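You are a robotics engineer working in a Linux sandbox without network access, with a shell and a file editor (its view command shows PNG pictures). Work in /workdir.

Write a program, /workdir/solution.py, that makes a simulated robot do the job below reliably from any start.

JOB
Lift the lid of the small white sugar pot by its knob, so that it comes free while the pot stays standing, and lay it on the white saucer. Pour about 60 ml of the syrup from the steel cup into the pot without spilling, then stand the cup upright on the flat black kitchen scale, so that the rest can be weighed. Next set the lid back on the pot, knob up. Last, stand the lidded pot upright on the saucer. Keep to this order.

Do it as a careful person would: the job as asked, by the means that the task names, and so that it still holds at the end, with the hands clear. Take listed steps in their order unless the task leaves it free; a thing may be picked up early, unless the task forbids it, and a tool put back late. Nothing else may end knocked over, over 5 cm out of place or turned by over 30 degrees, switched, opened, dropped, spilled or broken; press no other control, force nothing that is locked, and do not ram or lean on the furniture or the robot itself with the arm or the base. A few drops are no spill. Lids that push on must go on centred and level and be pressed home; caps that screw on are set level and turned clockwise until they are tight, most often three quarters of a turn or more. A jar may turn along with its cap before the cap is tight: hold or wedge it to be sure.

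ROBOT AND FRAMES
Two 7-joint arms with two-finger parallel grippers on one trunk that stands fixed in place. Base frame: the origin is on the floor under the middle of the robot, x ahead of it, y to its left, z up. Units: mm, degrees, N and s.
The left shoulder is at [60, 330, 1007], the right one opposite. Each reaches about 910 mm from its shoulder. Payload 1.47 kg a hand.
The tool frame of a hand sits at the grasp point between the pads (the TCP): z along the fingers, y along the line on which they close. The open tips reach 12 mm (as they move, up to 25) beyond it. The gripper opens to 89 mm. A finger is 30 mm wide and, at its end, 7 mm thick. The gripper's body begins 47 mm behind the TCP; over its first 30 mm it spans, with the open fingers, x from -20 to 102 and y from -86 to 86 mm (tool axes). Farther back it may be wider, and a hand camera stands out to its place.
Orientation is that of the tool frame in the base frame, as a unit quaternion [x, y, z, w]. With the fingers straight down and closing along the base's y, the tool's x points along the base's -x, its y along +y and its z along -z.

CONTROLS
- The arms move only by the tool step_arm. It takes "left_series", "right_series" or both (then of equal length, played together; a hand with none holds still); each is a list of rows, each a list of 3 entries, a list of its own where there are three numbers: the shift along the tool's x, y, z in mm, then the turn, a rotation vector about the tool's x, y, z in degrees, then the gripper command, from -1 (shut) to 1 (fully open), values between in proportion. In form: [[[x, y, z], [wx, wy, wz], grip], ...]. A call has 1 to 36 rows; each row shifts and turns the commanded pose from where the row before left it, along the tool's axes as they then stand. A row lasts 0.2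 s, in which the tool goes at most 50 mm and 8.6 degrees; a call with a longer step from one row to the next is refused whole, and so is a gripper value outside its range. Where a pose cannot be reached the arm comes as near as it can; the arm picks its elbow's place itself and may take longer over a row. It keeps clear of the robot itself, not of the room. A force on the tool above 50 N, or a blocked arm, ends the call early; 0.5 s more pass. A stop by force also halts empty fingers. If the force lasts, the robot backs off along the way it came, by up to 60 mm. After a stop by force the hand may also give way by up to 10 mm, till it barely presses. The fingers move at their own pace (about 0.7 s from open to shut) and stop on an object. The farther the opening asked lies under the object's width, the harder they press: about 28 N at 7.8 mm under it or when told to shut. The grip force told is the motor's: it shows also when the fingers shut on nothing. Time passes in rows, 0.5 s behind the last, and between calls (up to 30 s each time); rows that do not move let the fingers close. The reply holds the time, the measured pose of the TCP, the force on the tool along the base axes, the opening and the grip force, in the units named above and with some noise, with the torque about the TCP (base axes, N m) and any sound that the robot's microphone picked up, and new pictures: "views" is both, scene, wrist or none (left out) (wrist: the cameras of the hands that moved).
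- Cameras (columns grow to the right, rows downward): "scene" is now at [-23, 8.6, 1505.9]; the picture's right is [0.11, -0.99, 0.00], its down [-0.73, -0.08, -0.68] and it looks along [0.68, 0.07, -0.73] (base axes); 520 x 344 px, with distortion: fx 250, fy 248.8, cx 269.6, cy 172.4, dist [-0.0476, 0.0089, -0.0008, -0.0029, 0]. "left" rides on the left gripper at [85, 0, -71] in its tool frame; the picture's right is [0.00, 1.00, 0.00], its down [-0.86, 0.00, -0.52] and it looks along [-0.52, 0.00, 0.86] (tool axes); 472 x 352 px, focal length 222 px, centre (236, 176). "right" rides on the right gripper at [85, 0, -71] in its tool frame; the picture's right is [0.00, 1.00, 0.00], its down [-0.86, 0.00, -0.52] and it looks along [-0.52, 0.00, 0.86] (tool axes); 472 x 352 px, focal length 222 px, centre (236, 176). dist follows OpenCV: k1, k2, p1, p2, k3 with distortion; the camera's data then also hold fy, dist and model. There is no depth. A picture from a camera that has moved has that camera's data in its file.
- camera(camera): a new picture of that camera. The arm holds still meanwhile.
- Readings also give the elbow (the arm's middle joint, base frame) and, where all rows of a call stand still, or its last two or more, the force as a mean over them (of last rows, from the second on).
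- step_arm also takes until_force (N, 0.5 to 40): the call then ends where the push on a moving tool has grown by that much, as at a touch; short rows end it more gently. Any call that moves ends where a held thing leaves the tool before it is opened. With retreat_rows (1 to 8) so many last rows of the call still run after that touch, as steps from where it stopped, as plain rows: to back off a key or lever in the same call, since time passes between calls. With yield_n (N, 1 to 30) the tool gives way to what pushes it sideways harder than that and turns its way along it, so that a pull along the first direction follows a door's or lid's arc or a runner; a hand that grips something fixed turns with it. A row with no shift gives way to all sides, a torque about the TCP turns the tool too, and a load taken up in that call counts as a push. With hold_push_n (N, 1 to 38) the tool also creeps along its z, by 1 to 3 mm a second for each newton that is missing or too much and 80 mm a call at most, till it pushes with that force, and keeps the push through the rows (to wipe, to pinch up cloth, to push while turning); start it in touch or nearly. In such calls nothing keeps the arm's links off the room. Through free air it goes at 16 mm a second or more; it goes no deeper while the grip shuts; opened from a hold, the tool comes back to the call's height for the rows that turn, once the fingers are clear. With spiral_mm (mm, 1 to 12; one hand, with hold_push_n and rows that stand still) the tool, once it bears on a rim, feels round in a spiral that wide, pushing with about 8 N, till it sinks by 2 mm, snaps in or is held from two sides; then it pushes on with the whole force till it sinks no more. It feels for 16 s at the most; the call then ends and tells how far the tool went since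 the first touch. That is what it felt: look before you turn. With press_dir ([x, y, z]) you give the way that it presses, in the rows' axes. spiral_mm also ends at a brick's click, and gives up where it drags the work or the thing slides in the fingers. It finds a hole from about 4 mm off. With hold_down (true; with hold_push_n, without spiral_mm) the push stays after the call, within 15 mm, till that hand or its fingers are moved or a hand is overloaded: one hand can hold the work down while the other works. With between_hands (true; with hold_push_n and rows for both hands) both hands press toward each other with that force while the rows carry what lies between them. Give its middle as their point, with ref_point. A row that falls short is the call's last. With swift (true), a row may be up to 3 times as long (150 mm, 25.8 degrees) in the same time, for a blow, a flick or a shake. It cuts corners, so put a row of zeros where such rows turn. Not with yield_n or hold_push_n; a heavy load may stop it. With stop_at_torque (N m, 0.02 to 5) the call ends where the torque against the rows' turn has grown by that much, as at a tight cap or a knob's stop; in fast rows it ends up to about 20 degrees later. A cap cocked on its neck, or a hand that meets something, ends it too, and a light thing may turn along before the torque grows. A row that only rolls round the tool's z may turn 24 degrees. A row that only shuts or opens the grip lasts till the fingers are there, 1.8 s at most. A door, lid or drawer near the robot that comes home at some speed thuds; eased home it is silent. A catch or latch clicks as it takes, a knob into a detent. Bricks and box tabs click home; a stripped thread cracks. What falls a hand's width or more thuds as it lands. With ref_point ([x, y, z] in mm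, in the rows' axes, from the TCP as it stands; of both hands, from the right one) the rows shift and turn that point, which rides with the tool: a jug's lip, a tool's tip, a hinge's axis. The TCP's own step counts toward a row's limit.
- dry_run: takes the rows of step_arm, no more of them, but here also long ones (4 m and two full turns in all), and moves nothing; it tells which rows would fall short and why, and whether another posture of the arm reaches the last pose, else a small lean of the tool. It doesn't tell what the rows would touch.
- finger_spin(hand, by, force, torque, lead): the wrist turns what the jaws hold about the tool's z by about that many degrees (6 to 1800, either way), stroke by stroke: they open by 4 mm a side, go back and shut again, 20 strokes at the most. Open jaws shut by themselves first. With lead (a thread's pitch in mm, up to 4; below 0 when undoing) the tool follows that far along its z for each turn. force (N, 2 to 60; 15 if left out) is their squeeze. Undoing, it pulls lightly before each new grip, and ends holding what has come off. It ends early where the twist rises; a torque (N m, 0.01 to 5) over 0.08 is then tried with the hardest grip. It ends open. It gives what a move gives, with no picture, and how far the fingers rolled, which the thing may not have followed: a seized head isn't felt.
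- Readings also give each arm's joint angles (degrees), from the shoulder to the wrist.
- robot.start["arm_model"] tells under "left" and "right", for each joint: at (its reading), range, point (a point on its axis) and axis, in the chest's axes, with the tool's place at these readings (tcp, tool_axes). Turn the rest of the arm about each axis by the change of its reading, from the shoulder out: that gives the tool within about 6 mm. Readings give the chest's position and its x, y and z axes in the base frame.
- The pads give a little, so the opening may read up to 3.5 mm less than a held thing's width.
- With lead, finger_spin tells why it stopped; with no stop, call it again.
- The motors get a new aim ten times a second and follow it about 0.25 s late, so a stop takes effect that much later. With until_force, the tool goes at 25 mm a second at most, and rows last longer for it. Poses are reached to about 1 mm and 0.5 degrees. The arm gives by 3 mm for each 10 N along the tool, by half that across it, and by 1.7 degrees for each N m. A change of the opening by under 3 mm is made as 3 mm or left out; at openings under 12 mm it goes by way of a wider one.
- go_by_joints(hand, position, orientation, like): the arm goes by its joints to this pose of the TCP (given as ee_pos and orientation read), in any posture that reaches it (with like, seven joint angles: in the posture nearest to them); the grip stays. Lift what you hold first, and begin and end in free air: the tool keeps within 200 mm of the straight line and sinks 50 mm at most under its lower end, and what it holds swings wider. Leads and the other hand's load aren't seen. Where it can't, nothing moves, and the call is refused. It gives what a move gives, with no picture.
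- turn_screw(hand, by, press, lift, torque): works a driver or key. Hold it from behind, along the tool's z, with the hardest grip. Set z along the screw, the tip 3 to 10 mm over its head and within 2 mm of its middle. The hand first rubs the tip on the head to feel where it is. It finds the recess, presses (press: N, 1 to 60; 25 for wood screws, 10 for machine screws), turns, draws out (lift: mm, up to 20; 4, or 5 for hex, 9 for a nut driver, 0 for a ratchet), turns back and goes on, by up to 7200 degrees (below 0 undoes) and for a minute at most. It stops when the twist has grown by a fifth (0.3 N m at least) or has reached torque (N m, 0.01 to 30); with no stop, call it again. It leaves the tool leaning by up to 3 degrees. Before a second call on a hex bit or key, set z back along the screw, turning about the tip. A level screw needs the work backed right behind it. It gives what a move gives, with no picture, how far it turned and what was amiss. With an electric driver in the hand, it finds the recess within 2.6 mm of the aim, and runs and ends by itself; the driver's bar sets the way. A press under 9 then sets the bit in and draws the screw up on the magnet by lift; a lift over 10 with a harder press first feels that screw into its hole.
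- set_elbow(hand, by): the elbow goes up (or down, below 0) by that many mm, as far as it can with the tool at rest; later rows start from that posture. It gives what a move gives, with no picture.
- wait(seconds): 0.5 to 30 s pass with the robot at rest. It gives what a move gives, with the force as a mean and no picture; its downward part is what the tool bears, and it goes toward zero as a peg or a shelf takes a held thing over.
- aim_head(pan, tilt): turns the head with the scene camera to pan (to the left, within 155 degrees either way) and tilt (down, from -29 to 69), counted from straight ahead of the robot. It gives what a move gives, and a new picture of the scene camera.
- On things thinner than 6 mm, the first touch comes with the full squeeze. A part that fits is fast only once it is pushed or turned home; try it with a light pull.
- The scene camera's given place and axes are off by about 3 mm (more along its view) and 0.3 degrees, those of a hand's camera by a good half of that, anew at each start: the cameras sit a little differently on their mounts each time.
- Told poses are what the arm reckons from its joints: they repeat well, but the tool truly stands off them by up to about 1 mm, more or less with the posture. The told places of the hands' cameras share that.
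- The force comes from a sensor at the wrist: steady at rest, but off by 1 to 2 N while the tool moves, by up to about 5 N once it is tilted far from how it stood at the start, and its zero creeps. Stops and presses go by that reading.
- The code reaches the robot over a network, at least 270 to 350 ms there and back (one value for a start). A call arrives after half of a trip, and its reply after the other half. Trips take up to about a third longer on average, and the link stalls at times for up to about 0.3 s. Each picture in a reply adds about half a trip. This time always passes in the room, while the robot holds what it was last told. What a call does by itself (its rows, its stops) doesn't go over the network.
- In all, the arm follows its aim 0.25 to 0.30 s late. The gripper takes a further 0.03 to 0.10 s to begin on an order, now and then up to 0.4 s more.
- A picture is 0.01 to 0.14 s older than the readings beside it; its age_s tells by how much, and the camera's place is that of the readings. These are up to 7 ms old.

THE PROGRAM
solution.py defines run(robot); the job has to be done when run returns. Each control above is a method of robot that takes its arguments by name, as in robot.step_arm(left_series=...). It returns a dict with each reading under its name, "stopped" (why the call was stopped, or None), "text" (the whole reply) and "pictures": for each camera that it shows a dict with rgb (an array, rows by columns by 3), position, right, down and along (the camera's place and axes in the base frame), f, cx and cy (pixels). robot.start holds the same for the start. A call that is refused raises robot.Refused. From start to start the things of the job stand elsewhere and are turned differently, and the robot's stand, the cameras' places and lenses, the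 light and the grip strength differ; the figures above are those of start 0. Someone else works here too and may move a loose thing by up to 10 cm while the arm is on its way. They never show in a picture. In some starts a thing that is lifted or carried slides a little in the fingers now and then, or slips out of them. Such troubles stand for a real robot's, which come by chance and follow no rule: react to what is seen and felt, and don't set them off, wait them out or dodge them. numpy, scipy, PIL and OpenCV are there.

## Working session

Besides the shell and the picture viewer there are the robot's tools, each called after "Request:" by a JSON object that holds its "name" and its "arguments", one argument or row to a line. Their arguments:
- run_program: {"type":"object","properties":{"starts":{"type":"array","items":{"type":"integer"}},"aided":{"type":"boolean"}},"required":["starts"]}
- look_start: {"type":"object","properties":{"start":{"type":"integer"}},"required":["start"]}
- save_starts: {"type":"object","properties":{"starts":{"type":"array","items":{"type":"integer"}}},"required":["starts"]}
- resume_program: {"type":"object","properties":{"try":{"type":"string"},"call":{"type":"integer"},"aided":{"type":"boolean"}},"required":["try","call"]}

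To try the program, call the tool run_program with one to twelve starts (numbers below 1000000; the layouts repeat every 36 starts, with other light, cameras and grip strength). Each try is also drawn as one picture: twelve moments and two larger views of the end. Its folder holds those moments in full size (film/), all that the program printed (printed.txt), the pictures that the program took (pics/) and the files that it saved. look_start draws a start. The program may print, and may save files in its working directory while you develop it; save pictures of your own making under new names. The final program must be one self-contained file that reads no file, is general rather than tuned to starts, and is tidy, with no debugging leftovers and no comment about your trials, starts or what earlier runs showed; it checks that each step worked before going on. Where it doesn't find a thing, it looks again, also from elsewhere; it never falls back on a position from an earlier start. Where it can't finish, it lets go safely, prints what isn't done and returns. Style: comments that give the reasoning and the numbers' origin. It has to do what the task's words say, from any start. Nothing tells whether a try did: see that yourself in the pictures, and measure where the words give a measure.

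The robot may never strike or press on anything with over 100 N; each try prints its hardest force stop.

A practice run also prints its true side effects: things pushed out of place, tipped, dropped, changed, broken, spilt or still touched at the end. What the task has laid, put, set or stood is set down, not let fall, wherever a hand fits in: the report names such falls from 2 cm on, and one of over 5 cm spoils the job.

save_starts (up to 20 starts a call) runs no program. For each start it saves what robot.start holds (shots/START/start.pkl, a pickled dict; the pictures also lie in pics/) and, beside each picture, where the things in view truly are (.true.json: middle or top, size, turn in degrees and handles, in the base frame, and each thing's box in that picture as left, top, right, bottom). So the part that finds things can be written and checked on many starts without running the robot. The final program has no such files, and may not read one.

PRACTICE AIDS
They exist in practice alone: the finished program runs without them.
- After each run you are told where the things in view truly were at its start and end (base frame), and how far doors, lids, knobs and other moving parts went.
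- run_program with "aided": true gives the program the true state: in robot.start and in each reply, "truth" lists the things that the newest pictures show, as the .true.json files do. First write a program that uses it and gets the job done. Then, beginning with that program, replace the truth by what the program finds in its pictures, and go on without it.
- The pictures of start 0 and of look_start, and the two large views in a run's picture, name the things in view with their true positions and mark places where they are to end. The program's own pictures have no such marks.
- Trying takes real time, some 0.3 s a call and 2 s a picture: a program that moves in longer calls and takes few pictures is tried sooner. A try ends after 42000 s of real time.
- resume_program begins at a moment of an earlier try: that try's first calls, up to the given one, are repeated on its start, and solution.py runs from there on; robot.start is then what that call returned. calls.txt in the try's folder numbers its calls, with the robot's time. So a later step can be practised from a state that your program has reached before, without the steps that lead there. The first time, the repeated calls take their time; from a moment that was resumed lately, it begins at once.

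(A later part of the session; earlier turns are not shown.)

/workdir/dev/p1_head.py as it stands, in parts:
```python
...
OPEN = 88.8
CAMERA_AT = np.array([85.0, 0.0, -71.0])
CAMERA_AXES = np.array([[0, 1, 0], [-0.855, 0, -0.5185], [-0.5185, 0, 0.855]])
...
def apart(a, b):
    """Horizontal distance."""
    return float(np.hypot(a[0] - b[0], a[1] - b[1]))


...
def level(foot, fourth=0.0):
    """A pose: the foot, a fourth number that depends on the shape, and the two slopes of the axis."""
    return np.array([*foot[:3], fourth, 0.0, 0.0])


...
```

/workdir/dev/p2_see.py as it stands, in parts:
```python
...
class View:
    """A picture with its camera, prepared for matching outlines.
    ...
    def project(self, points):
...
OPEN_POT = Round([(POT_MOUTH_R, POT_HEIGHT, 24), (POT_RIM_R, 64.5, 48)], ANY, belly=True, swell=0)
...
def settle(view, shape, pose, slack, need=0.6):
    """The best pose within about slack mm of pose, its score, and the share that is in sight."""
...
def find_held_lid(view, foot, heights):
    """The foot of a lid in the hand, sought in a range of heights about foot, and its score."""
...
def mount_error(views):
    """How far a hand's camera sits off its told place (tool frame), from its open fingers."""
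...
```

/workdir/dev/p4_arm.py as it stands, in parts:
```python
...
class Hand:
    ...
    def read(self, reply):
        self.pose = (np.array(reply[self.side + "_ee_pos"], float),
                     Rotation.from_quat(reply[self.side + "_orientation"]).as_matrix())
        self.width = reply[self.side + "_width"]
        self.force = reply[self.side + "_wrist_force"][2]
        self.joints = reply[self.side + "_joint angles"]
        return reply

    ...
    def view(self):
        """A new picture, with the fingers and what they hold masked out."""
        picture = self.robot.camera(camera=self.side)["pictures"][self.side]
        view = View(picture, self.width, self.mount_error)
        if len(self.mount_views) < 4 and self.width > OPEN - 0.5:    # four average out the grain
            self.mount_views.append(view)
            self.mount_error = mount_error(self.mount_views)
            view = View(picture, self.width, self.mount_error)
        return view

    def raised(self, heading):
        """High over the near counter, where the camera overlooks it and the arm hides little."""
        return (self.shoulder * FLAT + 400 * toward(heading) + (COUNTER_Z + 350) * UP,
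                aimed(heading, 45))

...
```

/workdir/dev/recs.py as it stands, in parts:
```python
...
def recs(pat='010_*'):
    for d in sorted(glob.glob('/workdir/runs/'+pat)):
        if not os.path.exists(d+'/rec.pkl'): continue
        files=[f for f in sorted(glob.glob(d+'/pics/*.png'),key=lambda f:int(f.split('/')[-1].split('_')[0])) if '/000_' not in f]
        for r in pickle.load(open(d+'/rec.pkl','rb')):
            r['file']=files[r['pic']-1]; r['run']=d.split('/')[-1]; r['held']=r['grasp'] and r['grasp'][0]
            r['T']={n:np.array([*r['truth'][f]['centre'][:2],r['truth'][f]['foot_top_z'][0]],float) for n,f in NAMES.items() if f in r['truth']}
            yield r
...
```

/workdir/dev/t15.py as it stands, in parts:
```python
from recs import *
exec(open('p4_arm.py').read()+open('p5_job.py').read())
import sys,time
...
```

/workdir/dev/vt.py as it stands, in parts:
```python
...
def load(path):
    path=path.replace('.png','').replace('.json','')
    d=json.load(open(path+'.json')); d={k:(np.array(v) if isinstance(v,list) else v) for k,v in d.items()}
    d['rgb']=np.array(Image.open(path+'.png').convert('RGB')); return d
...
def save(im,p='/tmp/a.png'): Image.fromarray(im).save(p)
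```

```bash
cd /workdir; cut -c1-180 runs/015_start44/dev.log | grep -v ^Trouble | awk '$1+0>198 && $1+0<336'; grep -E "^c1(0[5-9]|1[0-9]|2[0-3]) " runs/015_start44/q.log
```

```text
200s c104 p33 spot pot off 0.2 [680.9 287.9 900.   -1.2] sc 0.66 seen 1.00 T[680, 289, 900]t0 err 1.4
204s c106 p34 spot pot off 0.1 [680.8 288.  900.   -1.6] sc 0.55 seen 0.61 T[680, 289, 900]t0 err 1.3
207s c107 p34 grip w 85.6 z 955.5
210s c109 p34 take left pot w 85.6 gf 27.7 pitch 25 spare 172 q [39.1, 17.9, -38.1, 108.1, 19.3, 33.5, -12.8] mount [-0.2  0.5 -0.4]
212s c110 p34 TROUBLE the pot slipped out of the fingers
212s c111 p35 find_held_lid shift [ 9.1 -0.1  7.5] sc 0.76 foot [689.6 309.2 967.1] w [78.0] T[692, 310, 952]t14
212s c111 p35 spot pot off None [680.6 309.2 900.    0. ] sc 0.39 seen 9.00 T[681, 311, 896]t14 err 1.8
224s c113 p35 TROUBLE the left arm fell short
226s c114 p35 grip w 88.4 z 947.5
227s c115 p35 rise (np.float64(-25.773878928362024), 1.5) True z 948.0 w 88.0
234s c120 p36 spot pot off 2.0 [682.1 310.6 904.8   0. ][-1.1 -0.3] sc 0.71 seen 9.00 T[680, 312, 900]t0 err 2.5
237s c122 p37 spot lid off 3.7 [681.4 310.4 960.3   0. ][-0.3  0.6] sc 0.93 seen 9.00 T[680, 312, 958]t0 err 2.1
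245s c127 p38 spot lid off 0.9 [680.5 310.4 961.3   0. ][1.4 3.4] sc 0.84 seen 9.00 T[680, 312, 958]t0 err 1.7
248s c129 p39 spot lid off 3.2 [683.6 311.4 962.3   0. ][ 6.6 -5.7] sc 0.77 seen 9.00 T[680, 312, 958]t0 err 3.6
252s c131 p40 spot lid off 3.9 [679.8 310.8 955.9   0. ][ 2.9 -0.9] sc 0.67 seen 9.00 T[680, 312, 958]t0 err 1.2
262s c133 p40 grip w 19.6 z 1006.6
263s c134 p40 take left lid w 19.6 gf 27.7 pitch 22 spare 147 q [39.6, 15.6, -41.8, 101.5, 14.2, 45.1, -9.4] mount [-0.2  0.5 -0.4]
266s c136 p41 spot pot off 6.3 [685.1 305.1 903.    0. ][-5.7  5.7] sc 0.92 seen 9.00 T[680, 312, 900]t0 err 8.6
266s c136 p41 find_held_lid shift [ 0.8  0.4 -0.8] sc 0.78 foot [608.5 312.8 979.5] w [19.2] T[608, 314, 979]t2
273s c139 p41 lower lid over 3.8 dxy [0.1 0.9] F [0.6, -0.4, -0.2] w 19.2
275s c141 p42 spot pot off 1.3 [685.  306.4 902.1   0. ][-5.2  4. ] sc 0.93 seen 9.00 T[680, 312, 900]t0 err 7.5
275s c141 p42 find_held_lid shift [ 0.4 -0.5  0. ] sc 0.78 foot [609.3 307.6 978.5] w [19.2] T[608, 309, 978]t2
283s c144 p42 lower lid over 4.5 dxy [0.2 0.1] F [0.6, -0.6, -0.4] w 19.2
285s c146 p43 spot pot off 1.9 [686.8 306.1 902.8   0. ][-7.4  4.9] sc 0.94 seen 9.00 T[680, 312, 900]t0 err 9.0
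285s c146 p43 find_held_lid shift [-0.2  1.  -0.1] sc 0.83 foot [609.1 309.7 977.4] w [19.2] T[608, 311, 977]t2
293s c149 p43 lower lid over 3.3 dxy [0.3 0.1] F [0.2, -0.7, -0.5] w 19.2
295s c151 p44 spot pot off 2.2 [684.7 306.9 902.3   0. ][-5.2  3.7] sc 0.94 seen 9.00 T[680, 312, 900]t0 err 7.0
295s c151 p44 find_held_lid shift [-0.2 -0.5  0. ] sc 0.76 foot [610.5 308.  977.9] w [19.2] T[609, 309, 978]t2
303s c154 p44 lower lid over 3.6 dxy [0.4 0.8] F [0.3, -0.5, -0.6] w 19.2
305s c156 p45 spot pot off 0.4 [685.  306.6 902.5   0. ][-5.7  4. ] sc 0.92 seen 9.00 T[680, 312, 900]t0 err 7.3
305s c156 p45 find_held_lid shift [-0.8  0.1 -0.8] sc 0.81 foot [608.8 308.8 977.9] w [19.2] T[608, 310, 978]t1
313s c159 p45 lower lid over 3.0 dxy [-0.2  0.5] F [0.5, -0.3, 0.0] w 19.2
319s c163 p46 spot pot off 4.6 [689.2 304.7 909.    0. ][-5.2  2.6] sc 0.82 seen 9.00 T[680, 312, 900]t0 err 11.7
319s c163 p46 looks_open False -0.36
323s c166 p47 spot saucer off 0.4 [729.1 574.7 900.   -0.1] sc 0.89 seen 1.00 T[728, 576, 900]t0 err 1.7
327s c169 p48 spot pot off 7.4 [692.8 298.3 905.6   0. ][-7.4  7.4] sc 0.88 seen 9.00 T[680, 312, 900]t0 err 18.8
330s c171 p49 spot pot off 4.0 [688.9 297.6 904.7   0. ][-3.7  7.4] sc 0.81 seen 9.00 T[680, 312, 900]t0 err 16.9
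333s c173 p50 MOVED pot [680.0, 312.0, 932.0] [682.0, 308.0, 932.0] tilt 0
333s c173 p50 MOVED lid [682.0, 309.0, 981.0] [683.0, 305.0, 981.0] tilt 10
333s c173 p50 spot pot off 8.9 [681.7 292.4 909.3   0. ][3.2 8.6] sc 0.81 seen 9.00 T[682, 308, 900]t0 err 15.6
c105 l [685, 288, 955] q [39, 19, -38, 109, 20, 32, -14] w 88.8 F [0.0, -0.1, -0.7]
c107 l [685, 288, 956] q [39, 19, -38, 109, 20, 32, -14] w 85.6 F [0.1, -0.3, -0.5]
c108 l [686, 288, 963] q [39, 18, -38, 108, 20, 33, -13] w 85.6 F [0.0, -0.3, -3.7]
c109 l [685, 288, 965] q [39, 18, -38, 108, 19, 34, -13] w 85.6 F [0.2, -0.5, -3.8]
c110 l [685, 309, 977] q [38, 17, -39, 108, 18, 35, -12] w 78.0 F [0.5, -0.4, 0.2]
c112 l [676, 309, 995] q [39, 14, -40, 108, 15, 38, -10] w 78.0 F [0.4, -0.4, -4.5]
c113 l [680, 310, 948] q [36, 18, -36, 112, 21, 28, -14] w 88.4 F [-5.8, -0.2, 27.1]
c114 l [680, 310, 948] q [36, 18, -36, 112, 21, 28, -14] w 88.4 F [-5.1, 0.1, 27.8]
c115 l [680, 310, 948] q [36, 17, -36, 112, 20, 28, -14] w 88.0 F [-1.1, -0.4, 0.2]
c116 l [681, 310, 948] q [36, 17, -36, 112, 20, 28, -14] w 88.8 F [0.4, -0.6, 1.3]
c117 l [669, 310, 970] q [39, 13, -38, 114, 16, 30, -11] w 88.8 F [0.4, -0.4, -0.8]
c118 l [626, 312, 1055] q [43, -3, -40, 115, -3, 41, 2] w 88.8 F [0.5, 0.0, -0.8]
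c119 l [630, 312, 1093] q [42, -2, -40, 107, -1, 49, 1] w 88.8 F [0.7, -0.2, -1.0]
c121 l [634, 311, 1099] q [42, -1, -40, 105, -1, 51, 0] w 88.8 F [0.7, -0.4, -0.8]
c123 l [423, 499, 1250] q [20, -50, -24, 124, -38, 61, 28] w 88.8 F [0.6, -0.3, -0.6]
```

```bash
cd /workdir; cut -c1-180 runs/015_start58/dev.log | grep -v ^Trouble | awk '$1+0>175' | grep -vE "spot|grip"; grep -E "^c(17[5-9]|18[0-9]|19[0-6]) " runs/015_start58/q.log
```

```text
195s c99 p31 take left lid w 19.9 gf 28.0 pitch 25 spare 269 q [8.1, -4.4, -7.5, 131.8, -1.6, 27.6, 1.0] mount [0.1 0.  0.1]
200s c101 p32 find_held_lid shift [ 0.6 -0.5  3.9] sc 0.84 foot [511.8  85.7 979.7] w [19.9] T[516, 84, 976]t0
207s c104 p32 lower lid over 3.9 dxy [-0.1  0.1] F [-0.1, -0.2, 1.1] w 19.9
209s c106 p33 find_held_lid shift [ 0.8  0.2 -0.4] sc 0.86 foot [512.   87.  976.3] w [19.9] T[516, 85, 972]t1
216s c109 p33 lower lid over 3.3 dxy [-0.4  0.2] F [-0.7, -0.1, 1.1] w 19.9
219s c111 p34 find_held_lid shift [-0.7  0.   0.1] sc 0.86 foot [511.1  86.7 976.4] w [19.9] T[515, 84, 972]t1
225s c114 p34 lower lid over 10.2 dxy [-0.  0.] F [-0.1, -0.1, 0.5] w 19.9
227s c116 p35 find_held_lid shift [ 0.3  0.3 -0.1] sc 0.84 foot [511.   86.7 976.5] w [19.9] T[515, 84, 972]t1
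235s c119 p35 lower lid over 3.6 dxy [-0.4  0.1] F [-1.2, 0.1, 1.0] w 19.9
237s c121 p36 find_held_lid shift [ 0.5 -0.4  0.1] sc 0.90 foot [511.8  86.8 975.5] w [19.9] T[516, 84, 972]t0
243s c124 p36 lower lid over 10.1 dxy [ 0.2 -0.6] F [0.3, -0.1, 0.5] w 19.9
243s c124 p36 TROUBLE the lid doesn't sink into the pot
252s c127 p36 lower lid over 3.4 dxy [-0.1 -0.1] F [0.1, -0.1, 1.0] w 19.9
282s c145 p41 take left lid w 19.9 gf 27.5 pitch 25 spare 168 q [27.8, 16.3, 12.8, 107.5, -6.8, 31.5, 4.5] mount [0.1 0.  0.1]
286s c147 p42 find_held_lid shift [ 1.4 -0.1  4. ] sc 0.82 foot [511.7  86.1 979.4] w [19.9] T[515, 84, 976]t0
292s c150 p42 lower lid over 10.6 dxy [ 0.4 -0.2] F [-0.2, 0.1, 0.8] w 19.9
294s c152 p43 find_held_lid shift [ 0.1 -0.5 -1. ] sc 0.84 foot [510.5  86.  974.4] w [19.9] T[515, 84, 971]t1
302s c155 p43 lower lid over 2.8 dxy [0.5 0.6] F [0.5, -0.2, 0.6] w 19.9
308s c159 p44 looks_open False 0.01
328s c173 p48 take left pot w 83.5 gf 27.7 pitch 25 spare 208 q [18.6, 7.4, 10.0, 117.6, -3.2, 30.1, 2.1] mount [0.1 0.  0.1]
340s c182 p49 find_held_lid shift [1.4 0.3 3.2] sc 0.92 foot [ 533.   325.5 1001.9] w [83.5] T[538, 325, 998]t0
348s c187 p49 lower pot over 21.5 dxy [0.  0.2] F [0.7, -0.2, -1.9] w 78.0
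348s c187 p49 TROUBLE the pot doesn't come to rest where it should
358s c194 p49 TROUBLE the pot slipped out of the fingers
361s c196 p49 rise (np.float64(-47.88469781974925), 1.5) True z 972.8 w 78.0
410s c224 p57 take left pot w 82.3 gf 27.3 pitch 29 spare 274 q [12.6, -4.3, 4.9, 132.8, 1.5, 23.0, -0.8] mount [0.1 0.  0.1]
417s c230 p58 find_held_lid shift [ 0.3 -0.1 -1.6] sc 0.91 foot [531.5 324.  996.7] w [82.3] T[537, 323, 990]t3
427s c235 p58 lower pot over 6.2 dxy [-0.3 -0.7] F [-0.5, -0.4, -1.6] w 81.9
c175 l [568, 115, 976] q [15, 0, 8, 125, 0, 30, 1] w 83.5 F [0.2, -0.4, -2.9]
c176 l [562, 155, 976] q [14, -4, 6, 129, 0, 30, 2] w 83.5 F [-0.2, -0.2, -2.8]
c177 l [557, 192, 982] q [12, -7, 4, 132, 0, 30, 2] w 83.5 F [-0.2, -0.4, -3.2]
c178 l [550, 227, 996] q [10, -11, 2, 133, 0, 33, 2] w 83.5 F [0.0, -0.4, -3.3]
c179 l [544, 266, 996] q [8, -13, 0, 136, -1, 32, 2] w 83.5 F [0.4, -0.4, -3.1]
c180 l [538, 306, 996] q [5, -15, -2, 137, -1, 33, 1] w 83.5 F [-0.2, -0.5, -2.9]
c181 l [536, 325, 996] q [4, -16, -3, 138, -2, 33, 1] w 83.5 F [0.3, -0.3, -2.8]
c183 l [552, 324, 993] q [4, -12, -3, 135, -1, 32, 1] w 78.0 F [-0.2, 0.2, -3.0]
c184 l [577, 324, 993] q [4, -8, -4, 130, -1, 32, 0] w 78.0 F [0.0, -0.2, -3.0]
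c185 l [589, 323, 994] q [4, -5, -3, 128, -1, 32, 1] w 78.0 F [0.4, -0.4, -3.1]
c186 l [589, 324, 979] q [4, -4, -4, 129, 0, 30, 0] w 78.0 F [0.8, -0.2, -1.6]
c187 l [589, 324, 979] q [4, -4, -4, 130, 0, 30, 0] w 78.0 F [0.7, -0.2, -1.9]
c188 l [589, 315, 993] q [5, -5, -3, 127, 0, 33, 0] w 78.0 F [0.2, -0.5, -3.4]
c189 l [586, 287, 994] q [6, -6, -1, 128, 0, 32, 1] w 78.0 F [0.4, 0.0, -3.1]
c190 l [583, 260, 993] q [8, -5, 0, 128, 0, 33, 0] w 78.0 F [0.2, 0.1, -2.8]
c191 l [580, 233, 992] q [9, -5, 2, 128, 0, 33, 0] w 78.0 F [0.1, 0.0, -3.0]
c192 l [578, 204, 993] q [10, -5, 3, 127, 0, 32, 0] w 78.0 F [0.1, -0.3, -2.9]
c193 l [576, 183, 978] q [12, -3, 4, 128, 0, 30, -1] w 78.0 F [0.0, -0.4, -3.0]
c194 l [574, 162, 973] q [13, -2, 5, 127, 0, 29, 0] w 78.0 F [0.1, 0.9, -0.1]
c195 l [574, 162, 973] q [13, -2, 5, 128, 0, 29, 0] w 78.0 F [0.3, 0.2, -0.1]
c196 l [574, 162, 973] q [13, -2, 5, 127, 0, 29, 0] w 78.0 F [0.8, -0.2, -1.4]
```

```bash
cd /workdir; cut -c1-150 runs/015_start58/dev.log | grep -v ^Trouble | awk '$1+0<210' | grep -E "spot|held|read_cup|lower"; for d in runs/01[245]*; do echo $(basename $d) $(grep -o "mount.*" $d/dev.log | tail -1) "dz" $(grep -E "find_held_lid" $d/dev.log | head -2 | sed -E 's/.*shift \[ *[-0-9.]+ +[-0-9.]+ +([-0-9.]+).*/\1/') "cup" $(grep -E "read_cup" $d/dev.log | head -1 | sed -E 's/.*shift (\[[^]]*\]).* V ([0-9.]+).*/\1 \2/'); done
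```

```text
28s c11 p4 spot saucer off 3.6 [586.5 324.  900.    1.4] sc 0.93 seen 1.00 T[591, 323, 900]t0 err 4.6
32s c14 p5 spot pot off 0.6 [578.4  50.2 900.    1. ] sc 0.89 seen 1.00 T[580, 50, 900]t0 err 1.6
34s c16 p6 spot pot off 3.0 [576.2  52.4 900.    2.7] sc 0.87 seen 1.00 T[580, 50, 900]t0 err 4.5
38s c18 p7 spot pot off 1.4 [575.   53.  900.    2.4] sc 0.76 seen 1.00 T[580, 50, 900]t0 err 5.9
48s c23 p8 spot saucer off 1.1 [585.3 324.  900.    2.1] sc 0.94 seen 0.73 T[591, 323, 900]t0 err 5.8
48s c23 p8 find_held_lid shift [0.8 0.8 2.9] sc 0.92 foot [586.7 324.9 935.8] w [19.9] T[591, 324, 933]t0
54s c26 p8 lower lid over 3.0 dxy [0.4 0.4] F [-0.1, 0.4, 0.3] w 19.9
60s c30 p9 spot saucer off 1.2 [586.6 323.8 900.    1.2] sc 0.96 seen 1.00 T[591, 323, 900]t0 err 4.5
60s c30 p9 spot lid off 0.5 [585.8 324.2 906.2   0.8] sc 0.84 seen 1.00 T[590, 324, 906]t0 err 4.2
63s c32 p10 spot pot off 2.4 [576.5  51.1 900.   -2. ] sc 0.86 seen 1.00 T[580, 50, 900]t0 err 3.7
68s c35 p11 spot scale off 5.5 [ 528.4 -316.2  900.    -0.2] sc 0.90 seen 1.00 T[530, -320, 900]t0 err 4.1
72s c38 p12 spot cup off 5.8 [ 554.8 -125.   900.     1.9] sc 0.97 seen 1.00 T[558, -128, 900]t0 err 4.4
74s c40 p13 spot cup off 0.6 [ 554.6 -124.5  900.     2.4] sc 0.98 seen 1.00 T[558, -128, 900]t0 err 4.9
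78s c42 p14 spot cup off 0.1 [ 554.5 -124.4  900.     3. ] sc 0.94 seen 0.57 T[558, -128, 900]t0 err 5.0
86s c47 p15 spot pot off 3.0 [575.4  53.9 900.   -2. ] sc 0.72 seen 0.87 T[580, 50, 900]t0 err 6.0
89s c49 p16 read_cup shift [0.5 0.9 2.7] tilt [ 0.  -0.1] depth 36.5 V 149.6 sc 1.00 0.95 foot [530.8 -31.5 919.6] T[536, -33, 916]t0
124s c66 p22 read_cup shift [-0.1  0.2  0.1] tilt [0.2 0. ] depth 53.1 V 93.5 sc 1.00 0.94 foot [529.6 -30.1 908.4] T[535, -32, 905]t0
151s c75 p24 read_cup shift [ 0.5 -0.2  0.5] tilt [ 0.  -0.2] depth 54.8 V 88.2 sc 1.00 0.95 foot [530.4 -30.2 908.2] T[536, -32, 905]t0
158s c77 p25 spot scale off 1.6 [ 529.6 -317.1  900.    -0.1] sc 0.86 seen 0.77 T[530, -320, 900]t0 err 2.9
160s c79 p26 read_cup shift [-1.  -0.1 -0.5] tilt [0.5 0.1] depth 54.5 V 89.0 sc 1.00 0.94 foot [ 469.3 -259.   932.4] T[472, -263, 929]t1
169s c82 p26 lower cup over 2.9 dxy [ 0.4 -0.4] F [0.4, -1.0, 0.9] w 69.0
177s c87 p27 spot scale off 1.1 [ 528.7 -316.6  900.    -0.2] sc 0.90 seen 1.00 T[530, -320, 900]t0 err 3.6
177s c87 p27 spot cup off 1.7 [ 512.2 -318.7  918.     1.5] sc 0.96 seen 1.00 T[515, -322, 918]t0 err 4.3
181s c90 p28 spot pot off 3.3 [576.5  50.8 900.   -2. ] sc 0.89 seen 1.00 T[580, 50, 900]t0 err 3.6
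184s c93 p29 spot lid off 0.2 [585.7 324.1 906.1   0.7] sc 0.91 seen 1.00 T[590, 324, 906]t0 err 4.3
187s c95 p30 spot lid off 0.4 [585.4 324.4 906.1   1.6] sc 0.90 seen 1.00 T[590, 324, 906]t0 err 4.7
191s c97 p31 spot lid off 0.5 [584.8 324.4 906.2   2.6] sc 0.86 seen 1.00 T[590, 324, 906]t0 err 5.2
200s c101 p32 spot pot off 0.9 [577.2  51.3 900.   -2. ] sc 0.81 seen 0.89 T[580, 50, 900]t0 err 3.1
200s c101 p32 find_held_lid shift [ 0.6 -0.5  3.9] sc 0.84 foot [511.8  85.7 979.7] w [19.9] T[516, 84, 976]t0
207s c104 p32 lower lid over 3.9 dxy [-0.1  0.1] F [-0.1, -0.2, 1.1] w 19.9
209s c106 p33 spot pot off 0.5 [577.7  51.1 900.   -2. ] sc 0.84 seen 0.89 T[580, 50, 900]t0 err 2.6
209s c106 p33 find_held_lid shift [ 0.8  0.2 -0.4] sc 0.86 foot [512.   87.  976.3] w [19.9] T[516, 85, 972]t1
012_start2 mount [0.3 0.6 0.2] dz 0.4 -0.2 cup [-0.2 0.6 0.8] 149.6
012_start34 mount [-0.1 -0.1 -0.2] dz 0.1 0.6 cup [ 3. -1. 2.2] 150.0
012_start43 mount [-0.1 0.2 0.4] dz -0.5 0. cup [ 0.7 0.3 -0.3] 150.0
012_start44 mount [-0.2 0.5 -0.4] dz -0.6 -1.1 cup [-1.1 -0.3 0.1] 148.7
012_start46 mount [ 0. 0. -0.3] dz -1.9 -0.1 cup [ 0.1 -0.5 -0.3] 150.9
012_start6 mount [-0.4 -0.1 0.8] dz 0.2 1.6 cup [-0.1 -0.9 2. ] 149.6
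014_start2 mount [0.2 0.7 0.4] dz -0.2 -0.9 cup [-0.1 0.6 0.6] 149.2
014_start44 mount [-0.2 0.5 -0.4] dz -0.9 cup [-1.6 -0.5 0.2] 148.3
014_start47 mount [ 0.2 0.3 -0.7] dz -1.1 -1.2 cup [-0.7 -0.2 2. ] 150.0
014_start49 mount [3.1 0.7 0.3] dz 0.1 0.1 cup [ 0.8 -0.3 0.5] 149.6
014_start5 mount [ 0.3 -0.2 -0.4] dz -0.6 -0.9 cup [-1. -1. 0.3] 149.6
014_start50 mount [ 0.7 0.1 -0.8] dz -0.2 -1.2 cup [0.8 0.3 0.3] 149.2
014_start51 mount [-1.1 1.1 1.3] dz -0.9 -0.6 cup [ 0.4 -0.4 0.2] 150.0
014_start52 mount [ 0.7 -0.2 0.1] dz 3.4 1.6 cup [-2.4 -2. 4.7] 150.0
015_start44 mount [-0.2 0.5 -0.4] dz -0.6 -1.6 cup [-0.7 0.9 -0.2] 148.7
015_start47 mount [ 0.2 0.3 -0.7] dz -1.1 -1. cup [-0.7 0.4 2.4] 149.6
015_start53 mount [-0.3 0.1 0.5] dz 2.2 3.4 cup [-0. -0.2 3.1] 149.6
015_start54 mount [ 0.7 0.2 -1.1] dz -1.2 -1.5 cup [ 0.4 1. -0.2] 149.6
015_start56 mount [-0.1 -0.2 -0.2] dz -0.9 -0.2 cup [ 1. -0.4 0.1] 150.0
015_start58 mount [0.1 0. 0.1] dz 2.9 3.9 cup [0.5 0.9 2.7] 149.6
015_start59 mount [-0.6 0.1 -1.2] dz -0.8 -0.5 cup [ 0.6 -0.3 0.3] 149.6
015_start61 mount [ 1.5 1.2 -1.2] dz 2. 2.5 cup [2.8 0.2 3.5] 149.6
```

```bash
cd /workdir/dev; cat > t19.py <<'E'
from recs import *
np.set_printoptions(precision=2)
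seen={}
for r in list(recs('014_*'))+list(recs('015_*')):
    p=load(r['file']); R=r['pose'][1]; ax=np.array([p['right'],p['down'],p['along']])
    rot=Rotation.from_matrix((ax@R).T@CAMERA_AXES).as_rotvec(degrees=True)
    seen.setdefault((r['run'],r['side']),[]).append([*(R.T@(np.array(p['position'])-r['pose'][0])-CAMERA_AT),*rot,p['f'],p['cx'],p['cy']])
for k,v in seen.items():
    if len(v)>3: print(k,np.median(v,0),np.std(v,0)[:3])
E
python3 t19.py
```

```text
('014_start2', 'left') [  0.8   -0.17   0.37  -0.02   0.1   -0.01 222.2  236.   176.  ] [0.32 0.49 0.27]
('014_start44', 'left') [ -0.09   0.84  -0.14   0.02   0.09   0.07 222.2  236.   176.  ] [0.52 0.35 0.35]
('014_start47', 'left') [  1.05  -0.25   0.48  -0.06   0.1   -0.01 222.2  236.   176.  ] [0.31 0.55 0.39]
('014_start47', 'right') [ -0.23  -0.21   0.91  -0.02   0.09  -0.02 222.2  236.   176.  ] [0.31 0.42 0.32]
('014_start49', 'left') [  0.72   0.     0.4    0.02   0.12  -0.04 222.2  236.   176.  ] [0.32 0.47 0.3 ]
('014_start5', 'left') [  0.33   0.83  -0.03   0.05   0.11   0.01 222.2  236.   176.  ] [0.42 0.38 0.44]
('014_start50', 'left') [  0.73   0.26   0.4    0.03   0.11   0.04 222.2  236.   176.  ] [0.31 0.43 0.33]
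('014_start51', 'left') [  0.78   0.39   0.41   0.01   0.09  -0.02 222.2  236.   176.  ] [0.31 0.38 0.33]
('014_start52', 'left') [ -0.06   0.74  -0.12   0.03   0.07  -0.   222.2  236.   176.  ] [0.34 0.31 0.32]
('015_start44', 'left') [  0.1    0.85  -0.14   0.02   0.11   0.05 222.2  236.   176.  ] [0.36 0.4  0.32]
('015_start47', 'left') [  1.12  -0.43   0.21  -0.06   0.12  -0.01 222.2  236.   176.  ] [0.23 0.35 0.36]
('015_start47', 'right') [ -0.02  -0.01   0.84  -0.05   0.08  -0.01 222.2  236.   176.  ] [0.23 0.26 0.23]
('015_start53', 'left') [  0.01   0.56   0.11   0.08   0.03   0.05 222.2  236.   176.  ] [0.38 0.29 0.29]
('015_start54', 'left') [ -0.27  -0.43  -0.4   -0.02   0.14  -0.05 222.2  236.   176.  ] [0.32 0.36 0.35]
('015_start56', 'left') [ -0.14  -0.38  -0.26  -0.01   0.12   0.03 222.2  236.   176.  ] [0.28 0.35 0.24]
('015_start58', 'left') [ -0.36  -0.18  -0.34  -0.03   0.06  -0.06 222.2  236.   176.  ] [0.33 0.32 0.3 ]
('015_start59', 'left') [  0.82   0.09   0.37  -0.12   0.15   0.05 222.2  236.   176.  ] [0.29 0.5  0.32]
('015_start61', 'left') [  0.03   0.65  -0.02   0.05   0.14  -0.02 222.2  236.   176.  ] [0.3  0.26 0.24]
```

```bash
cd /workdir/dev; cat > t20.py <<'E'
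from recs import *
ims=[]
for pat in ('015_start58','015_start59','015_start53','014_start52','015_start61','014_start49'):
    r=[r for r in recs(pat) if r['side']=='left' and r['width']>88][2]
    v=View(load(r['file']),r['width'])
    im=cv2.resize(np.clip(v.picture['rgb']*2.0,0,255).astype(np.uint8),None,fx=3,fy=3,interpolation=cv2.INTER_CUBIC)
    ends = np.array([[[10.6, 44.4, 9.8], [-9.4, 44.4, 9.8]],[[-13.9, 44.4, 5.8], [-13.9, 44.4, -12.2]],[[15.6, 51.0, 7.8], [15.6, 51.0, -2.2]],[[15.6, 46.5, 9.8], [15.6, 50.5, 9.8]]])
    ends = np.concatenate([ends, ends * [1, -1, 1]]); pts=np.linspace(ends[:,0],ends[:,1],6,axis=1).reshape(-1,3)
    for x,y in v.project(pts@v.tool.T+v.tcp)*3: cv2.circle(im,(int(x),int(y)),1,(255,0,0),-1)
    im=im[580:,250:1170].copy(); cv2.putText(im,pat,(300,25),0,.8,(0,255,0),2); ims.append(im)
save(np.vstack([np.hstack(ims[i:i+2]) for i in (0,2,4)]))
E
python3 t20.py
```

```text
(no output)
```

View /tmp/a.png

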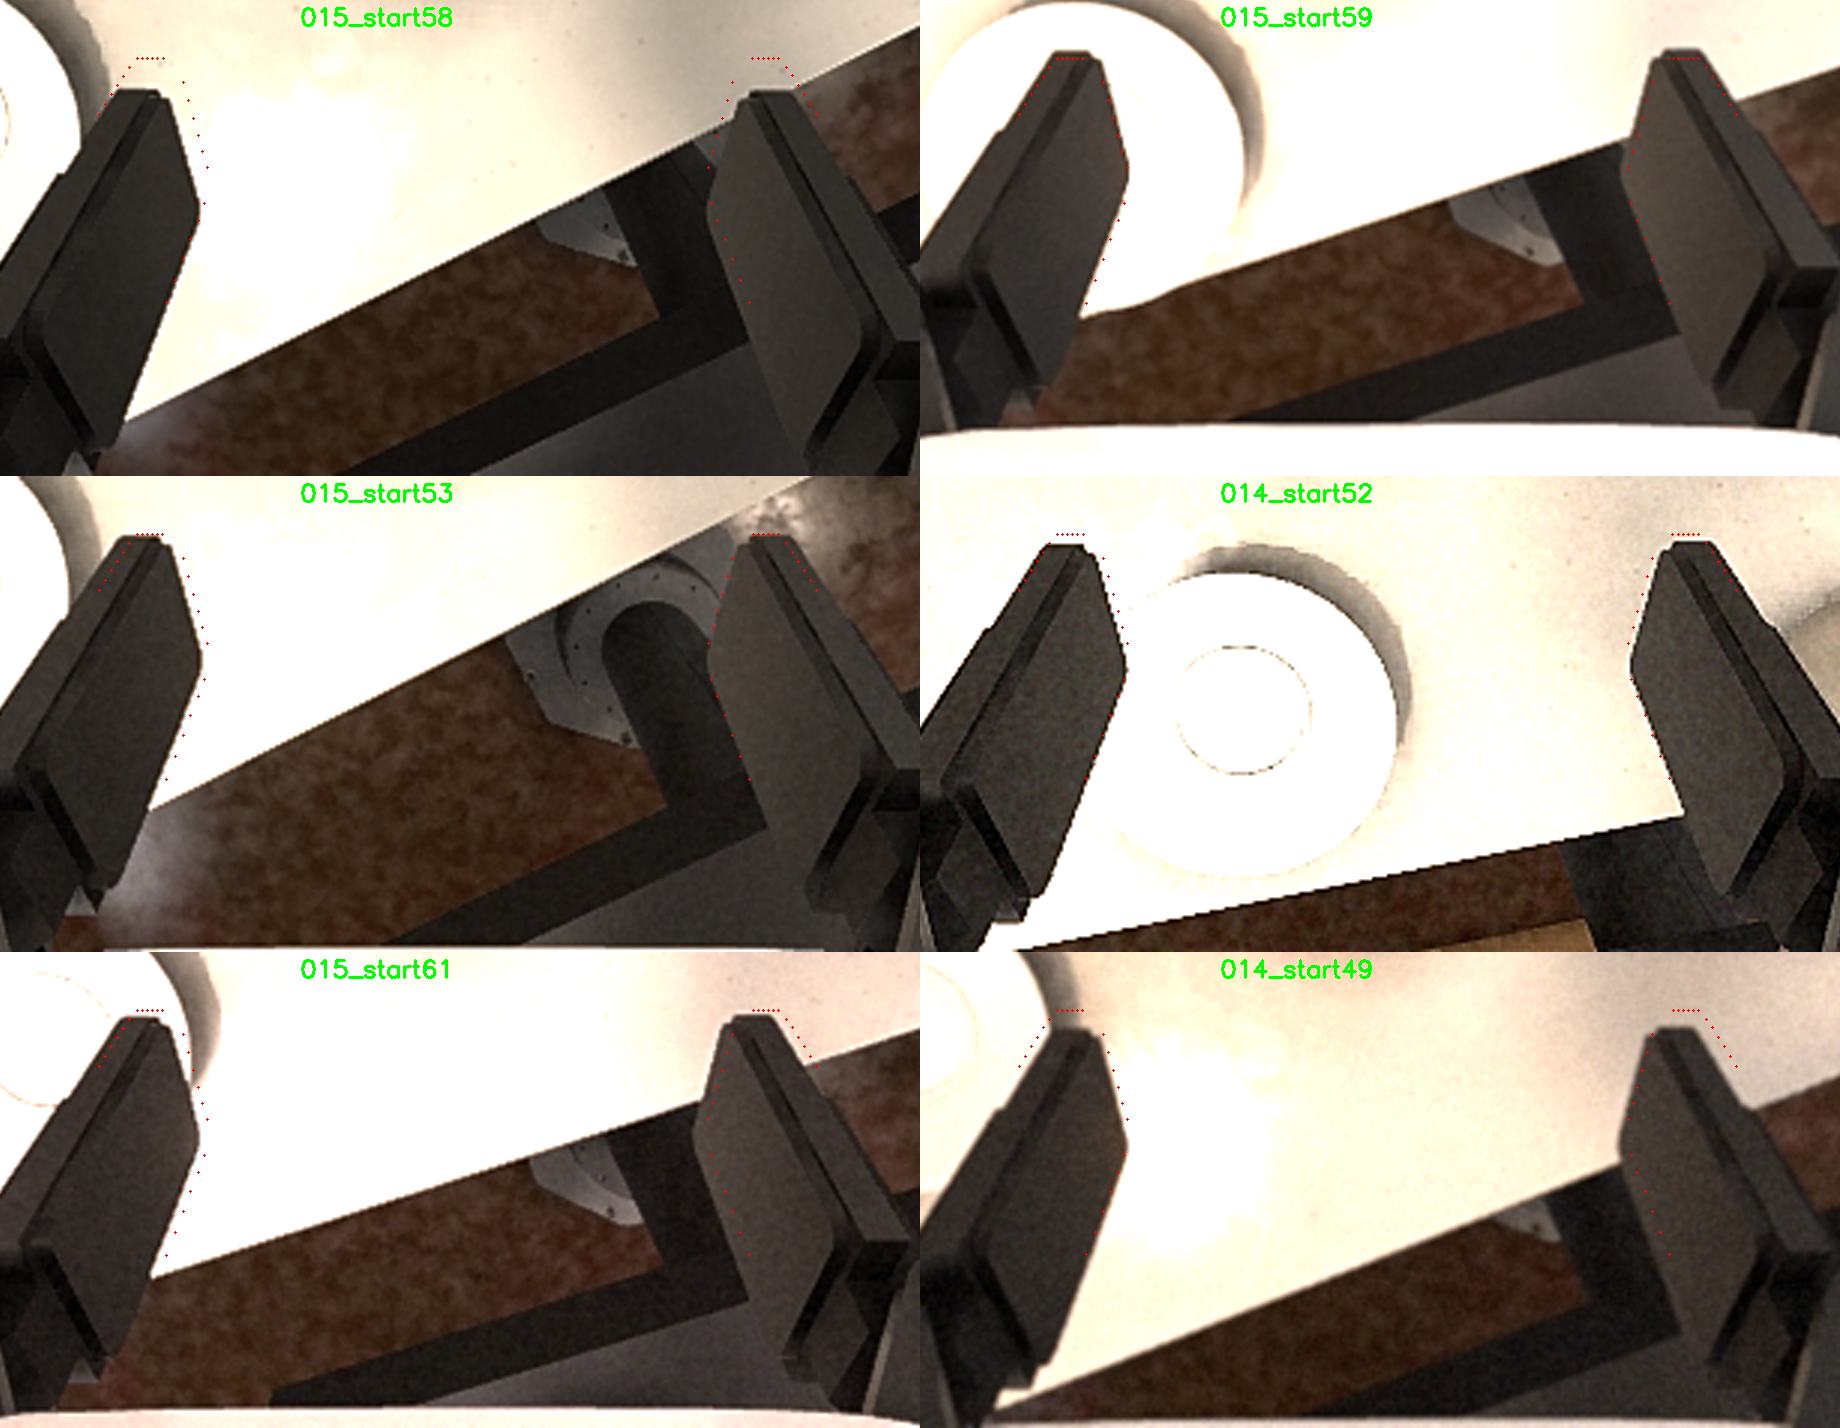

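```bash
cd /workdir/dev; python3 - <<'E'
s=open('p4_arm.py').read()
old=s[s.index('        view = View(picture, self.width, self.mount_error)\n'):s.index('    def raised(')]
new='''        if len(self.mount_views) < 4 and self.width > OPEN - 0.5:    # four average out the grain
            self.mount_views.append(View(picture, self.width))
            self.mount_error = mount_error(self.mount_views)
        return View(picture, self.width, self.mount_error)

'''
open('p4_arm.py','w').write(s.replace(old,new).replace('with the fingers and what they hold masked out','with the fingers masked out'))
E
cat > t21.py <<'E'
from recs import *
import collections
R=collections.defaultdict(list)
for r in list(recs('012_*'))+list(recs('014_*'))+list(recs('015_*')):
    if r['side']=='left': R[r['run']].append(r)
M={}
for run,rs in R.items():
    op=[r for r in rs if r['width']>88.3][:4]
    vs=[View(load(r['file']),r['width']) for r in op]
    m1=mount_error(vs[:1]); m=M[run]=mount_error(vs)
    out=[]
    for r in rs:
        r['mount']=m
        if r['held']=='lid' and r['width']<30 and 'lid' in r['T'] and len(out)<2:
            v=view(r,False); fr=r['pose'][1]@r['grasp'][1].T; foot=r['pose'][0]-fr@r['grasp'][2]
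            f,sc=find_held_lid(v,foot,(-8,8)); o=f"lid {f-r['T']['lid']}"
            if 'pot' in r['T'] and apart(r['T']['pot'],foot)<100:
                p,s,_=settle(view(r),OPEN_POT,level(r['T']['pot']),7,.4); o+=f" pot {(p[:3]-r['T']['pot'])[:2]} rel {apart(p[:3]-r['T']['pot'],f-r['T']['lid']):.1f}"
            out.append(o)
    print(run,m1,m,*out)
pickle.dump(M,open('/tmp/mounts.pkl','wb'))
E
python3 t21.py
```

```text
012_start2 [0.3 1.4 0.6] [0.3 1.4 0.6] lid [0.5 0.4 0.9] lid [ 0.5 -0.2 -0.7] pot [-0.  -0.1] rel 0.5
012_start34 [-1.9 -1.9 -0.7] [-2.  -2.  -0.6] lid [ 0.9  0.6 -0.2] lid [1.3 0.3 0.7] pot [1. 0.] rel 0.4
012_start43 [0.  0.5 0.9] [-0.   0.5  0.9] lid [-1.6  1.  -1.1] lid [-1.3  0.8  0.4] pot [-2.4  1.2] rel 1.2
012_start44 [ 0.3  1.5 -1.8] [ 0.2  1.5 -1.8] lid [ 0.6 -2.5  1.1] lid [ 0.5 -2.7  1.3] pot [ 1.  -2.2] rel 0.7
012_start46 [ 0.1  0.  -0.5] [ 0.   0.  -0.5] lid [-0.7 -0.5 -0.2] lid [-1.1  0.1 -0.2] pot [-0.8 -0.6] rel 0.8
012_start6 [-0.8 -0.1  1.5] [-0.8 -0.1  1.5] lid [ 0.6 -0.2 -0.3] lid [0.6 0.3 0.3] pot [ 0.5 -0. ] rel 0.3
014_start2 [0.3 1.4 0.7] [0.3 1.4 0.6] lid [ 0.3 -0.4 -0.2] lid [ 0.3 -0.2 -1.3] pot [-0.7 -0.2] rel 1.0
014_start44 [ 0.2  1.5 -1.8] [ 0.2  1.5 -1.8] lid [ 0.9 -3.   1.4]
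014_start47 [ 0.4  0.6 -1.3] [ 0.4  0.6 -1.3] lid [ 0.   0.  -0.1] lid [ 1.1  0.1 -0.8] pot [ 0.8 -0.2] rel 0.4
014_start49 [3.4 0.8 0.3] [3.3 0.8 0.4] lid [ 0.8 -1.1  0.5] lid [0.5 0.1 0.5] pot [0.5 0. ] rel 0.1
014_start5 [ 0.5 -0.3 -1. ] [ 0.6 -0.3 -0.8] lid [-0.5 -1.   0. ] lid [-0.6 -0.8  0. ] pot [-1.  -0.7] rel 0.4
014_start50 [ 1.2  0.1 -1.4] [ 1.2  0.1 -1.4] lid [0.1 1.3 1.1] lid [ 0.1  0.7 -1.2] pot [-1.2  1. ] rel 1.3
014_start51 [-1.   1.3  1. ] [-0.9  1.3  1. ] lid [-0.2 -0.2 -0.6] lid [ 0.  -0.7  0.8] pot [ 0.1 -0.5] rel 0.2
014_start52 [-0.4  0.1  2.1] [-0.4  0.1  2.1] lid [-1.  -1.2  1.2] lid [-1.  -1.7  0.4] pot [ 0.  -1.7] rel 1.0
015_start44 [ 0.2  1.5 -1.8] [ 0.2  1.5 -1.8] lid [ 1.4 -3.1  1.2] lid [ 0.3 -1.6  1. ] pot [-2.8 -2.1] rel 3.1
015_start47 [ 0.4  0.6 -1.3] [ 0.4  0.6 -1.3] lid [ 0.8 -0.3  0.4] lid [ 0.6 -0.3 -0. ] pot [ 0.7 -0.2] rel 0.2
015_start53 [-1.9  0.4  2.1] [-1.8  0.4  2.1] lid [-0.3  0.3  0.9] lid [ 0.1 -0.1  1.3] pot [0.  0.3] rel 0.4
015_start54 [ 1.6  0.7 -2.7] [ 1.6  0.6 -2.7] lid [-0.3  0.6  0.6] lid [-0.8  1.1  0.4] pot [0. 1.] rel 0.9
015_start56 [-0.2 -0.4 -0.6] [-0.2 -0.4 -0.6] lid [-1.  -0.1 -0.9] lid [-0.7  0.8 -0. ] pot [-1.   0.3] rel 0.5
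015_start58 [1.8 0.7 4.7] [1.8 0.7 4.7] lid [-0.8  0.2 -0.6] lid [-1.1 -0.2  0.2] pot [-1.5  0.1] rel 0.4
015_start59 [-0.9  0.2 -1.4] [-0.8  0.2 -1.4] lid [ 1.  -0.7 -0.3] lid [ 0.5 -0.5 -0.3] pot [ 0.5 -0.9] rel 0.4
015_start61 [0.7 1.8 0.1] [0.7 1.8 0.1] lid [-0.7 -0.2  0.6] lid [-0.5 -0.9  1. ] pot [-0.1 -0.3] rel 0.7
```

```bash
cd /workdir; cut -c1-170 runs/015_start47/dev.log | grep -v ^Trouble | awk '$1+0>80 && $1+0<275' | grep -E "take|read_cup|tip|TROU|False|dry|lower" | cut -c1-140; awk '{n=substr($1,2)+0} n>44 && n<106' runs/015_start47/q.log | cut -d' ' -f1-13
```

```text
90s c51 p14 take right cup w 69.3 gf 28.1 pitch 45 spare 220 q [14.9, 16.1, 4.1, 120.2, -9.8, -1.3, 8.4] mount [-0.3  0.   1. ]
97s c56 p16 read_cup shift [-0.7  0.4  2.4] tilt [-1.   0.3] depth 36.5 V 149.6 sc 1.00 0.88 foot [729.5 -57.9 919.3] T[730, -56, 916]t1
130s c71 p21 tip True way [ 54.8 119.8] radial 30 to 60.4
132s c73 p22 read_cup shift [ 2.1  1.  -0.5] tilt [ 1.5 -1.4] depth 52.0 V 97.2 sc 1.00 0.90 foot [724.6 -55.5 907.2] T[727, -55, 903]t2
139s c75 p23 still_in_place False rim 3.8 sc 0.99 tilt 51.9 pot 0.99 lip z 1006 q6 29.5 T[708, -19, 942]t53
148s c78 p23 tip False way [ 54.8 119.8] radial 30 to 61.9
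150s c80 p24 read_cup shift [3.3 4.8 4. ] tilt [0.5 3.4] depth 50.6 V 101.7 sc 1.00 0.95 foot [726.9 -58.1 912.7] T[729, -55, 907]t4
157s c85 p26 read_cup shift [-0.2  0.6  0.4] tilt [-0.3  0.1] depth 50.6 V 101.7 sc 1.00 0.94 foot [726.  -58.1 914.9] T[727, -57, 912]t0
184s c94 p28 tip True way [ 54.9 119.9] radial 30 to 61.9
186s c96 p29 read_cup shift [-0.1 -0.7 -0.3] tilt [ 0.3 -0.7] depth 55.0 V 87.4 sc 1.00 0.92 foot [724.4 -56.9 907.7] T[726, -56, 905]t1
197s c100 p31 read_cup shift [ 0.9  0.3 -0.1] tilt [ 0.  -0.5] depth 54.8 V 88.2 sc 1.00 0.92 foot [ 543.4 -343.9  931.7] T[545, -345, 929]t
200s c101 p31 TROUBLE the right arm fell short
209s c103 p31 lower cup over 2.0 dxy [ 0.5 -0.5] F [0.4, 0.9, -0.6] w 67.3
251s c124 p36 take right cup w 68.4 gf 27.6 pitch 45 spare 300 q [14.1, 2.5, 5.6, 138.4, -8.1, -6.0, 6.8] mount [-0.3  0.   1. ]
259s c128 p38 read_cup shift [0.3 0.3 3. ] tilt [0.1 0. ] depth 54.9 V 87.8 sc 1.00 0.90 foot [ 541.9 -341.7  934.6] T[544, -342, 932]t0
267s c131 p38 lower cup over 2.8 dxy [ 0.6 -0.1] F [0.3, 0.3, 0.5] w 68.4
c46 r [633, -121, 991] q [11, 6, 8, 128, -6, 2, 5]
c48 r [673, -106, 948] q [16, 17, 3, 120, -10, -3, 9]
c50 r [673, -106, 949] q [16, 17, 3, 120, -10, -3, 9]
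c51 r [672, -106, 959] q [15, 16, 4, 120, -10, -1, 8]
c53 r [722, -67, 966] q [-28, 42, 56, 97, -9, 20, -38]
c57 r [696, -28, 1015] q [6, 23, 24, 97, -47, 27, -9]
c59 r [695, -27, 1015] q [12, 22, 19, 97, -59, 31, -1]
c61 r [696, -26, 1016] q [14, 23, 18, 96, -61, 32, -1]
c63 r [696, -27, 1016] q [15, 23, 17, 96, -65, 33, 1]
c65 r [695, -27, 1016] q [17, 23, 16, 96, -67, 35, 2]
c67 r [694, -26, 1017] q [18, 23, 16, 96, -69, 36, 3]
c69 r [696, -27, 1021] q [5, 23, 25, 97, -43, 26, -11]
c71 r [718, -68, 954] q [-28, 42, 55, 99, -6, 19, -40]
c74 r [694, -28, 1016] q [18, 22, 13, 98, -61, 30, -1]
c76 r [695, -29, 1015] q [16, 22, 14, 98, -57, 28, -3]
c78 r [717, -69, 955] q [-27, 40, 54, 100, -6, 17, -42]
c82 r [716, -72, 956] q [-31, 43, 58, 102, -4, 15, -44]
c86 r [694, -34, 1015] q [18, 20, 9, 100, -56, 22, -3]
c88 r [693, -32, 1014] q [23, 20, 6, 100, -68, 27, 4]
c90 r [694, -33, 1016] q [24, 21, 5, 99, -69, 29, 3]
c92 r [694, -35, 1015] q [16, 20, 10, 101, -53, 21, -6]
c94 r [715, -71, 949] q [-30, 43, 57, 102, -2, 14, -46]
c97 r [526, -344, 974] q [-174, 18, 176, 159, 18, -10, -16]
c101 r [526, -344, 974] q [-174, 18, 176, 159, 18, -10, -16]
c102 r [586, -126, 952] q [-160, -8, 173, 118, -132, -9, 128]
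c103 r [586, -126, 944] q [-159, -9, 174, 115, -152, -9, 149]
c104 r [586, -126, 944] q [-159, -9, 174, 115, -152, -9, 149]
c105 r [568, -133, 960] q [-154, -5, 170, 118, -152, -11, 149]
```

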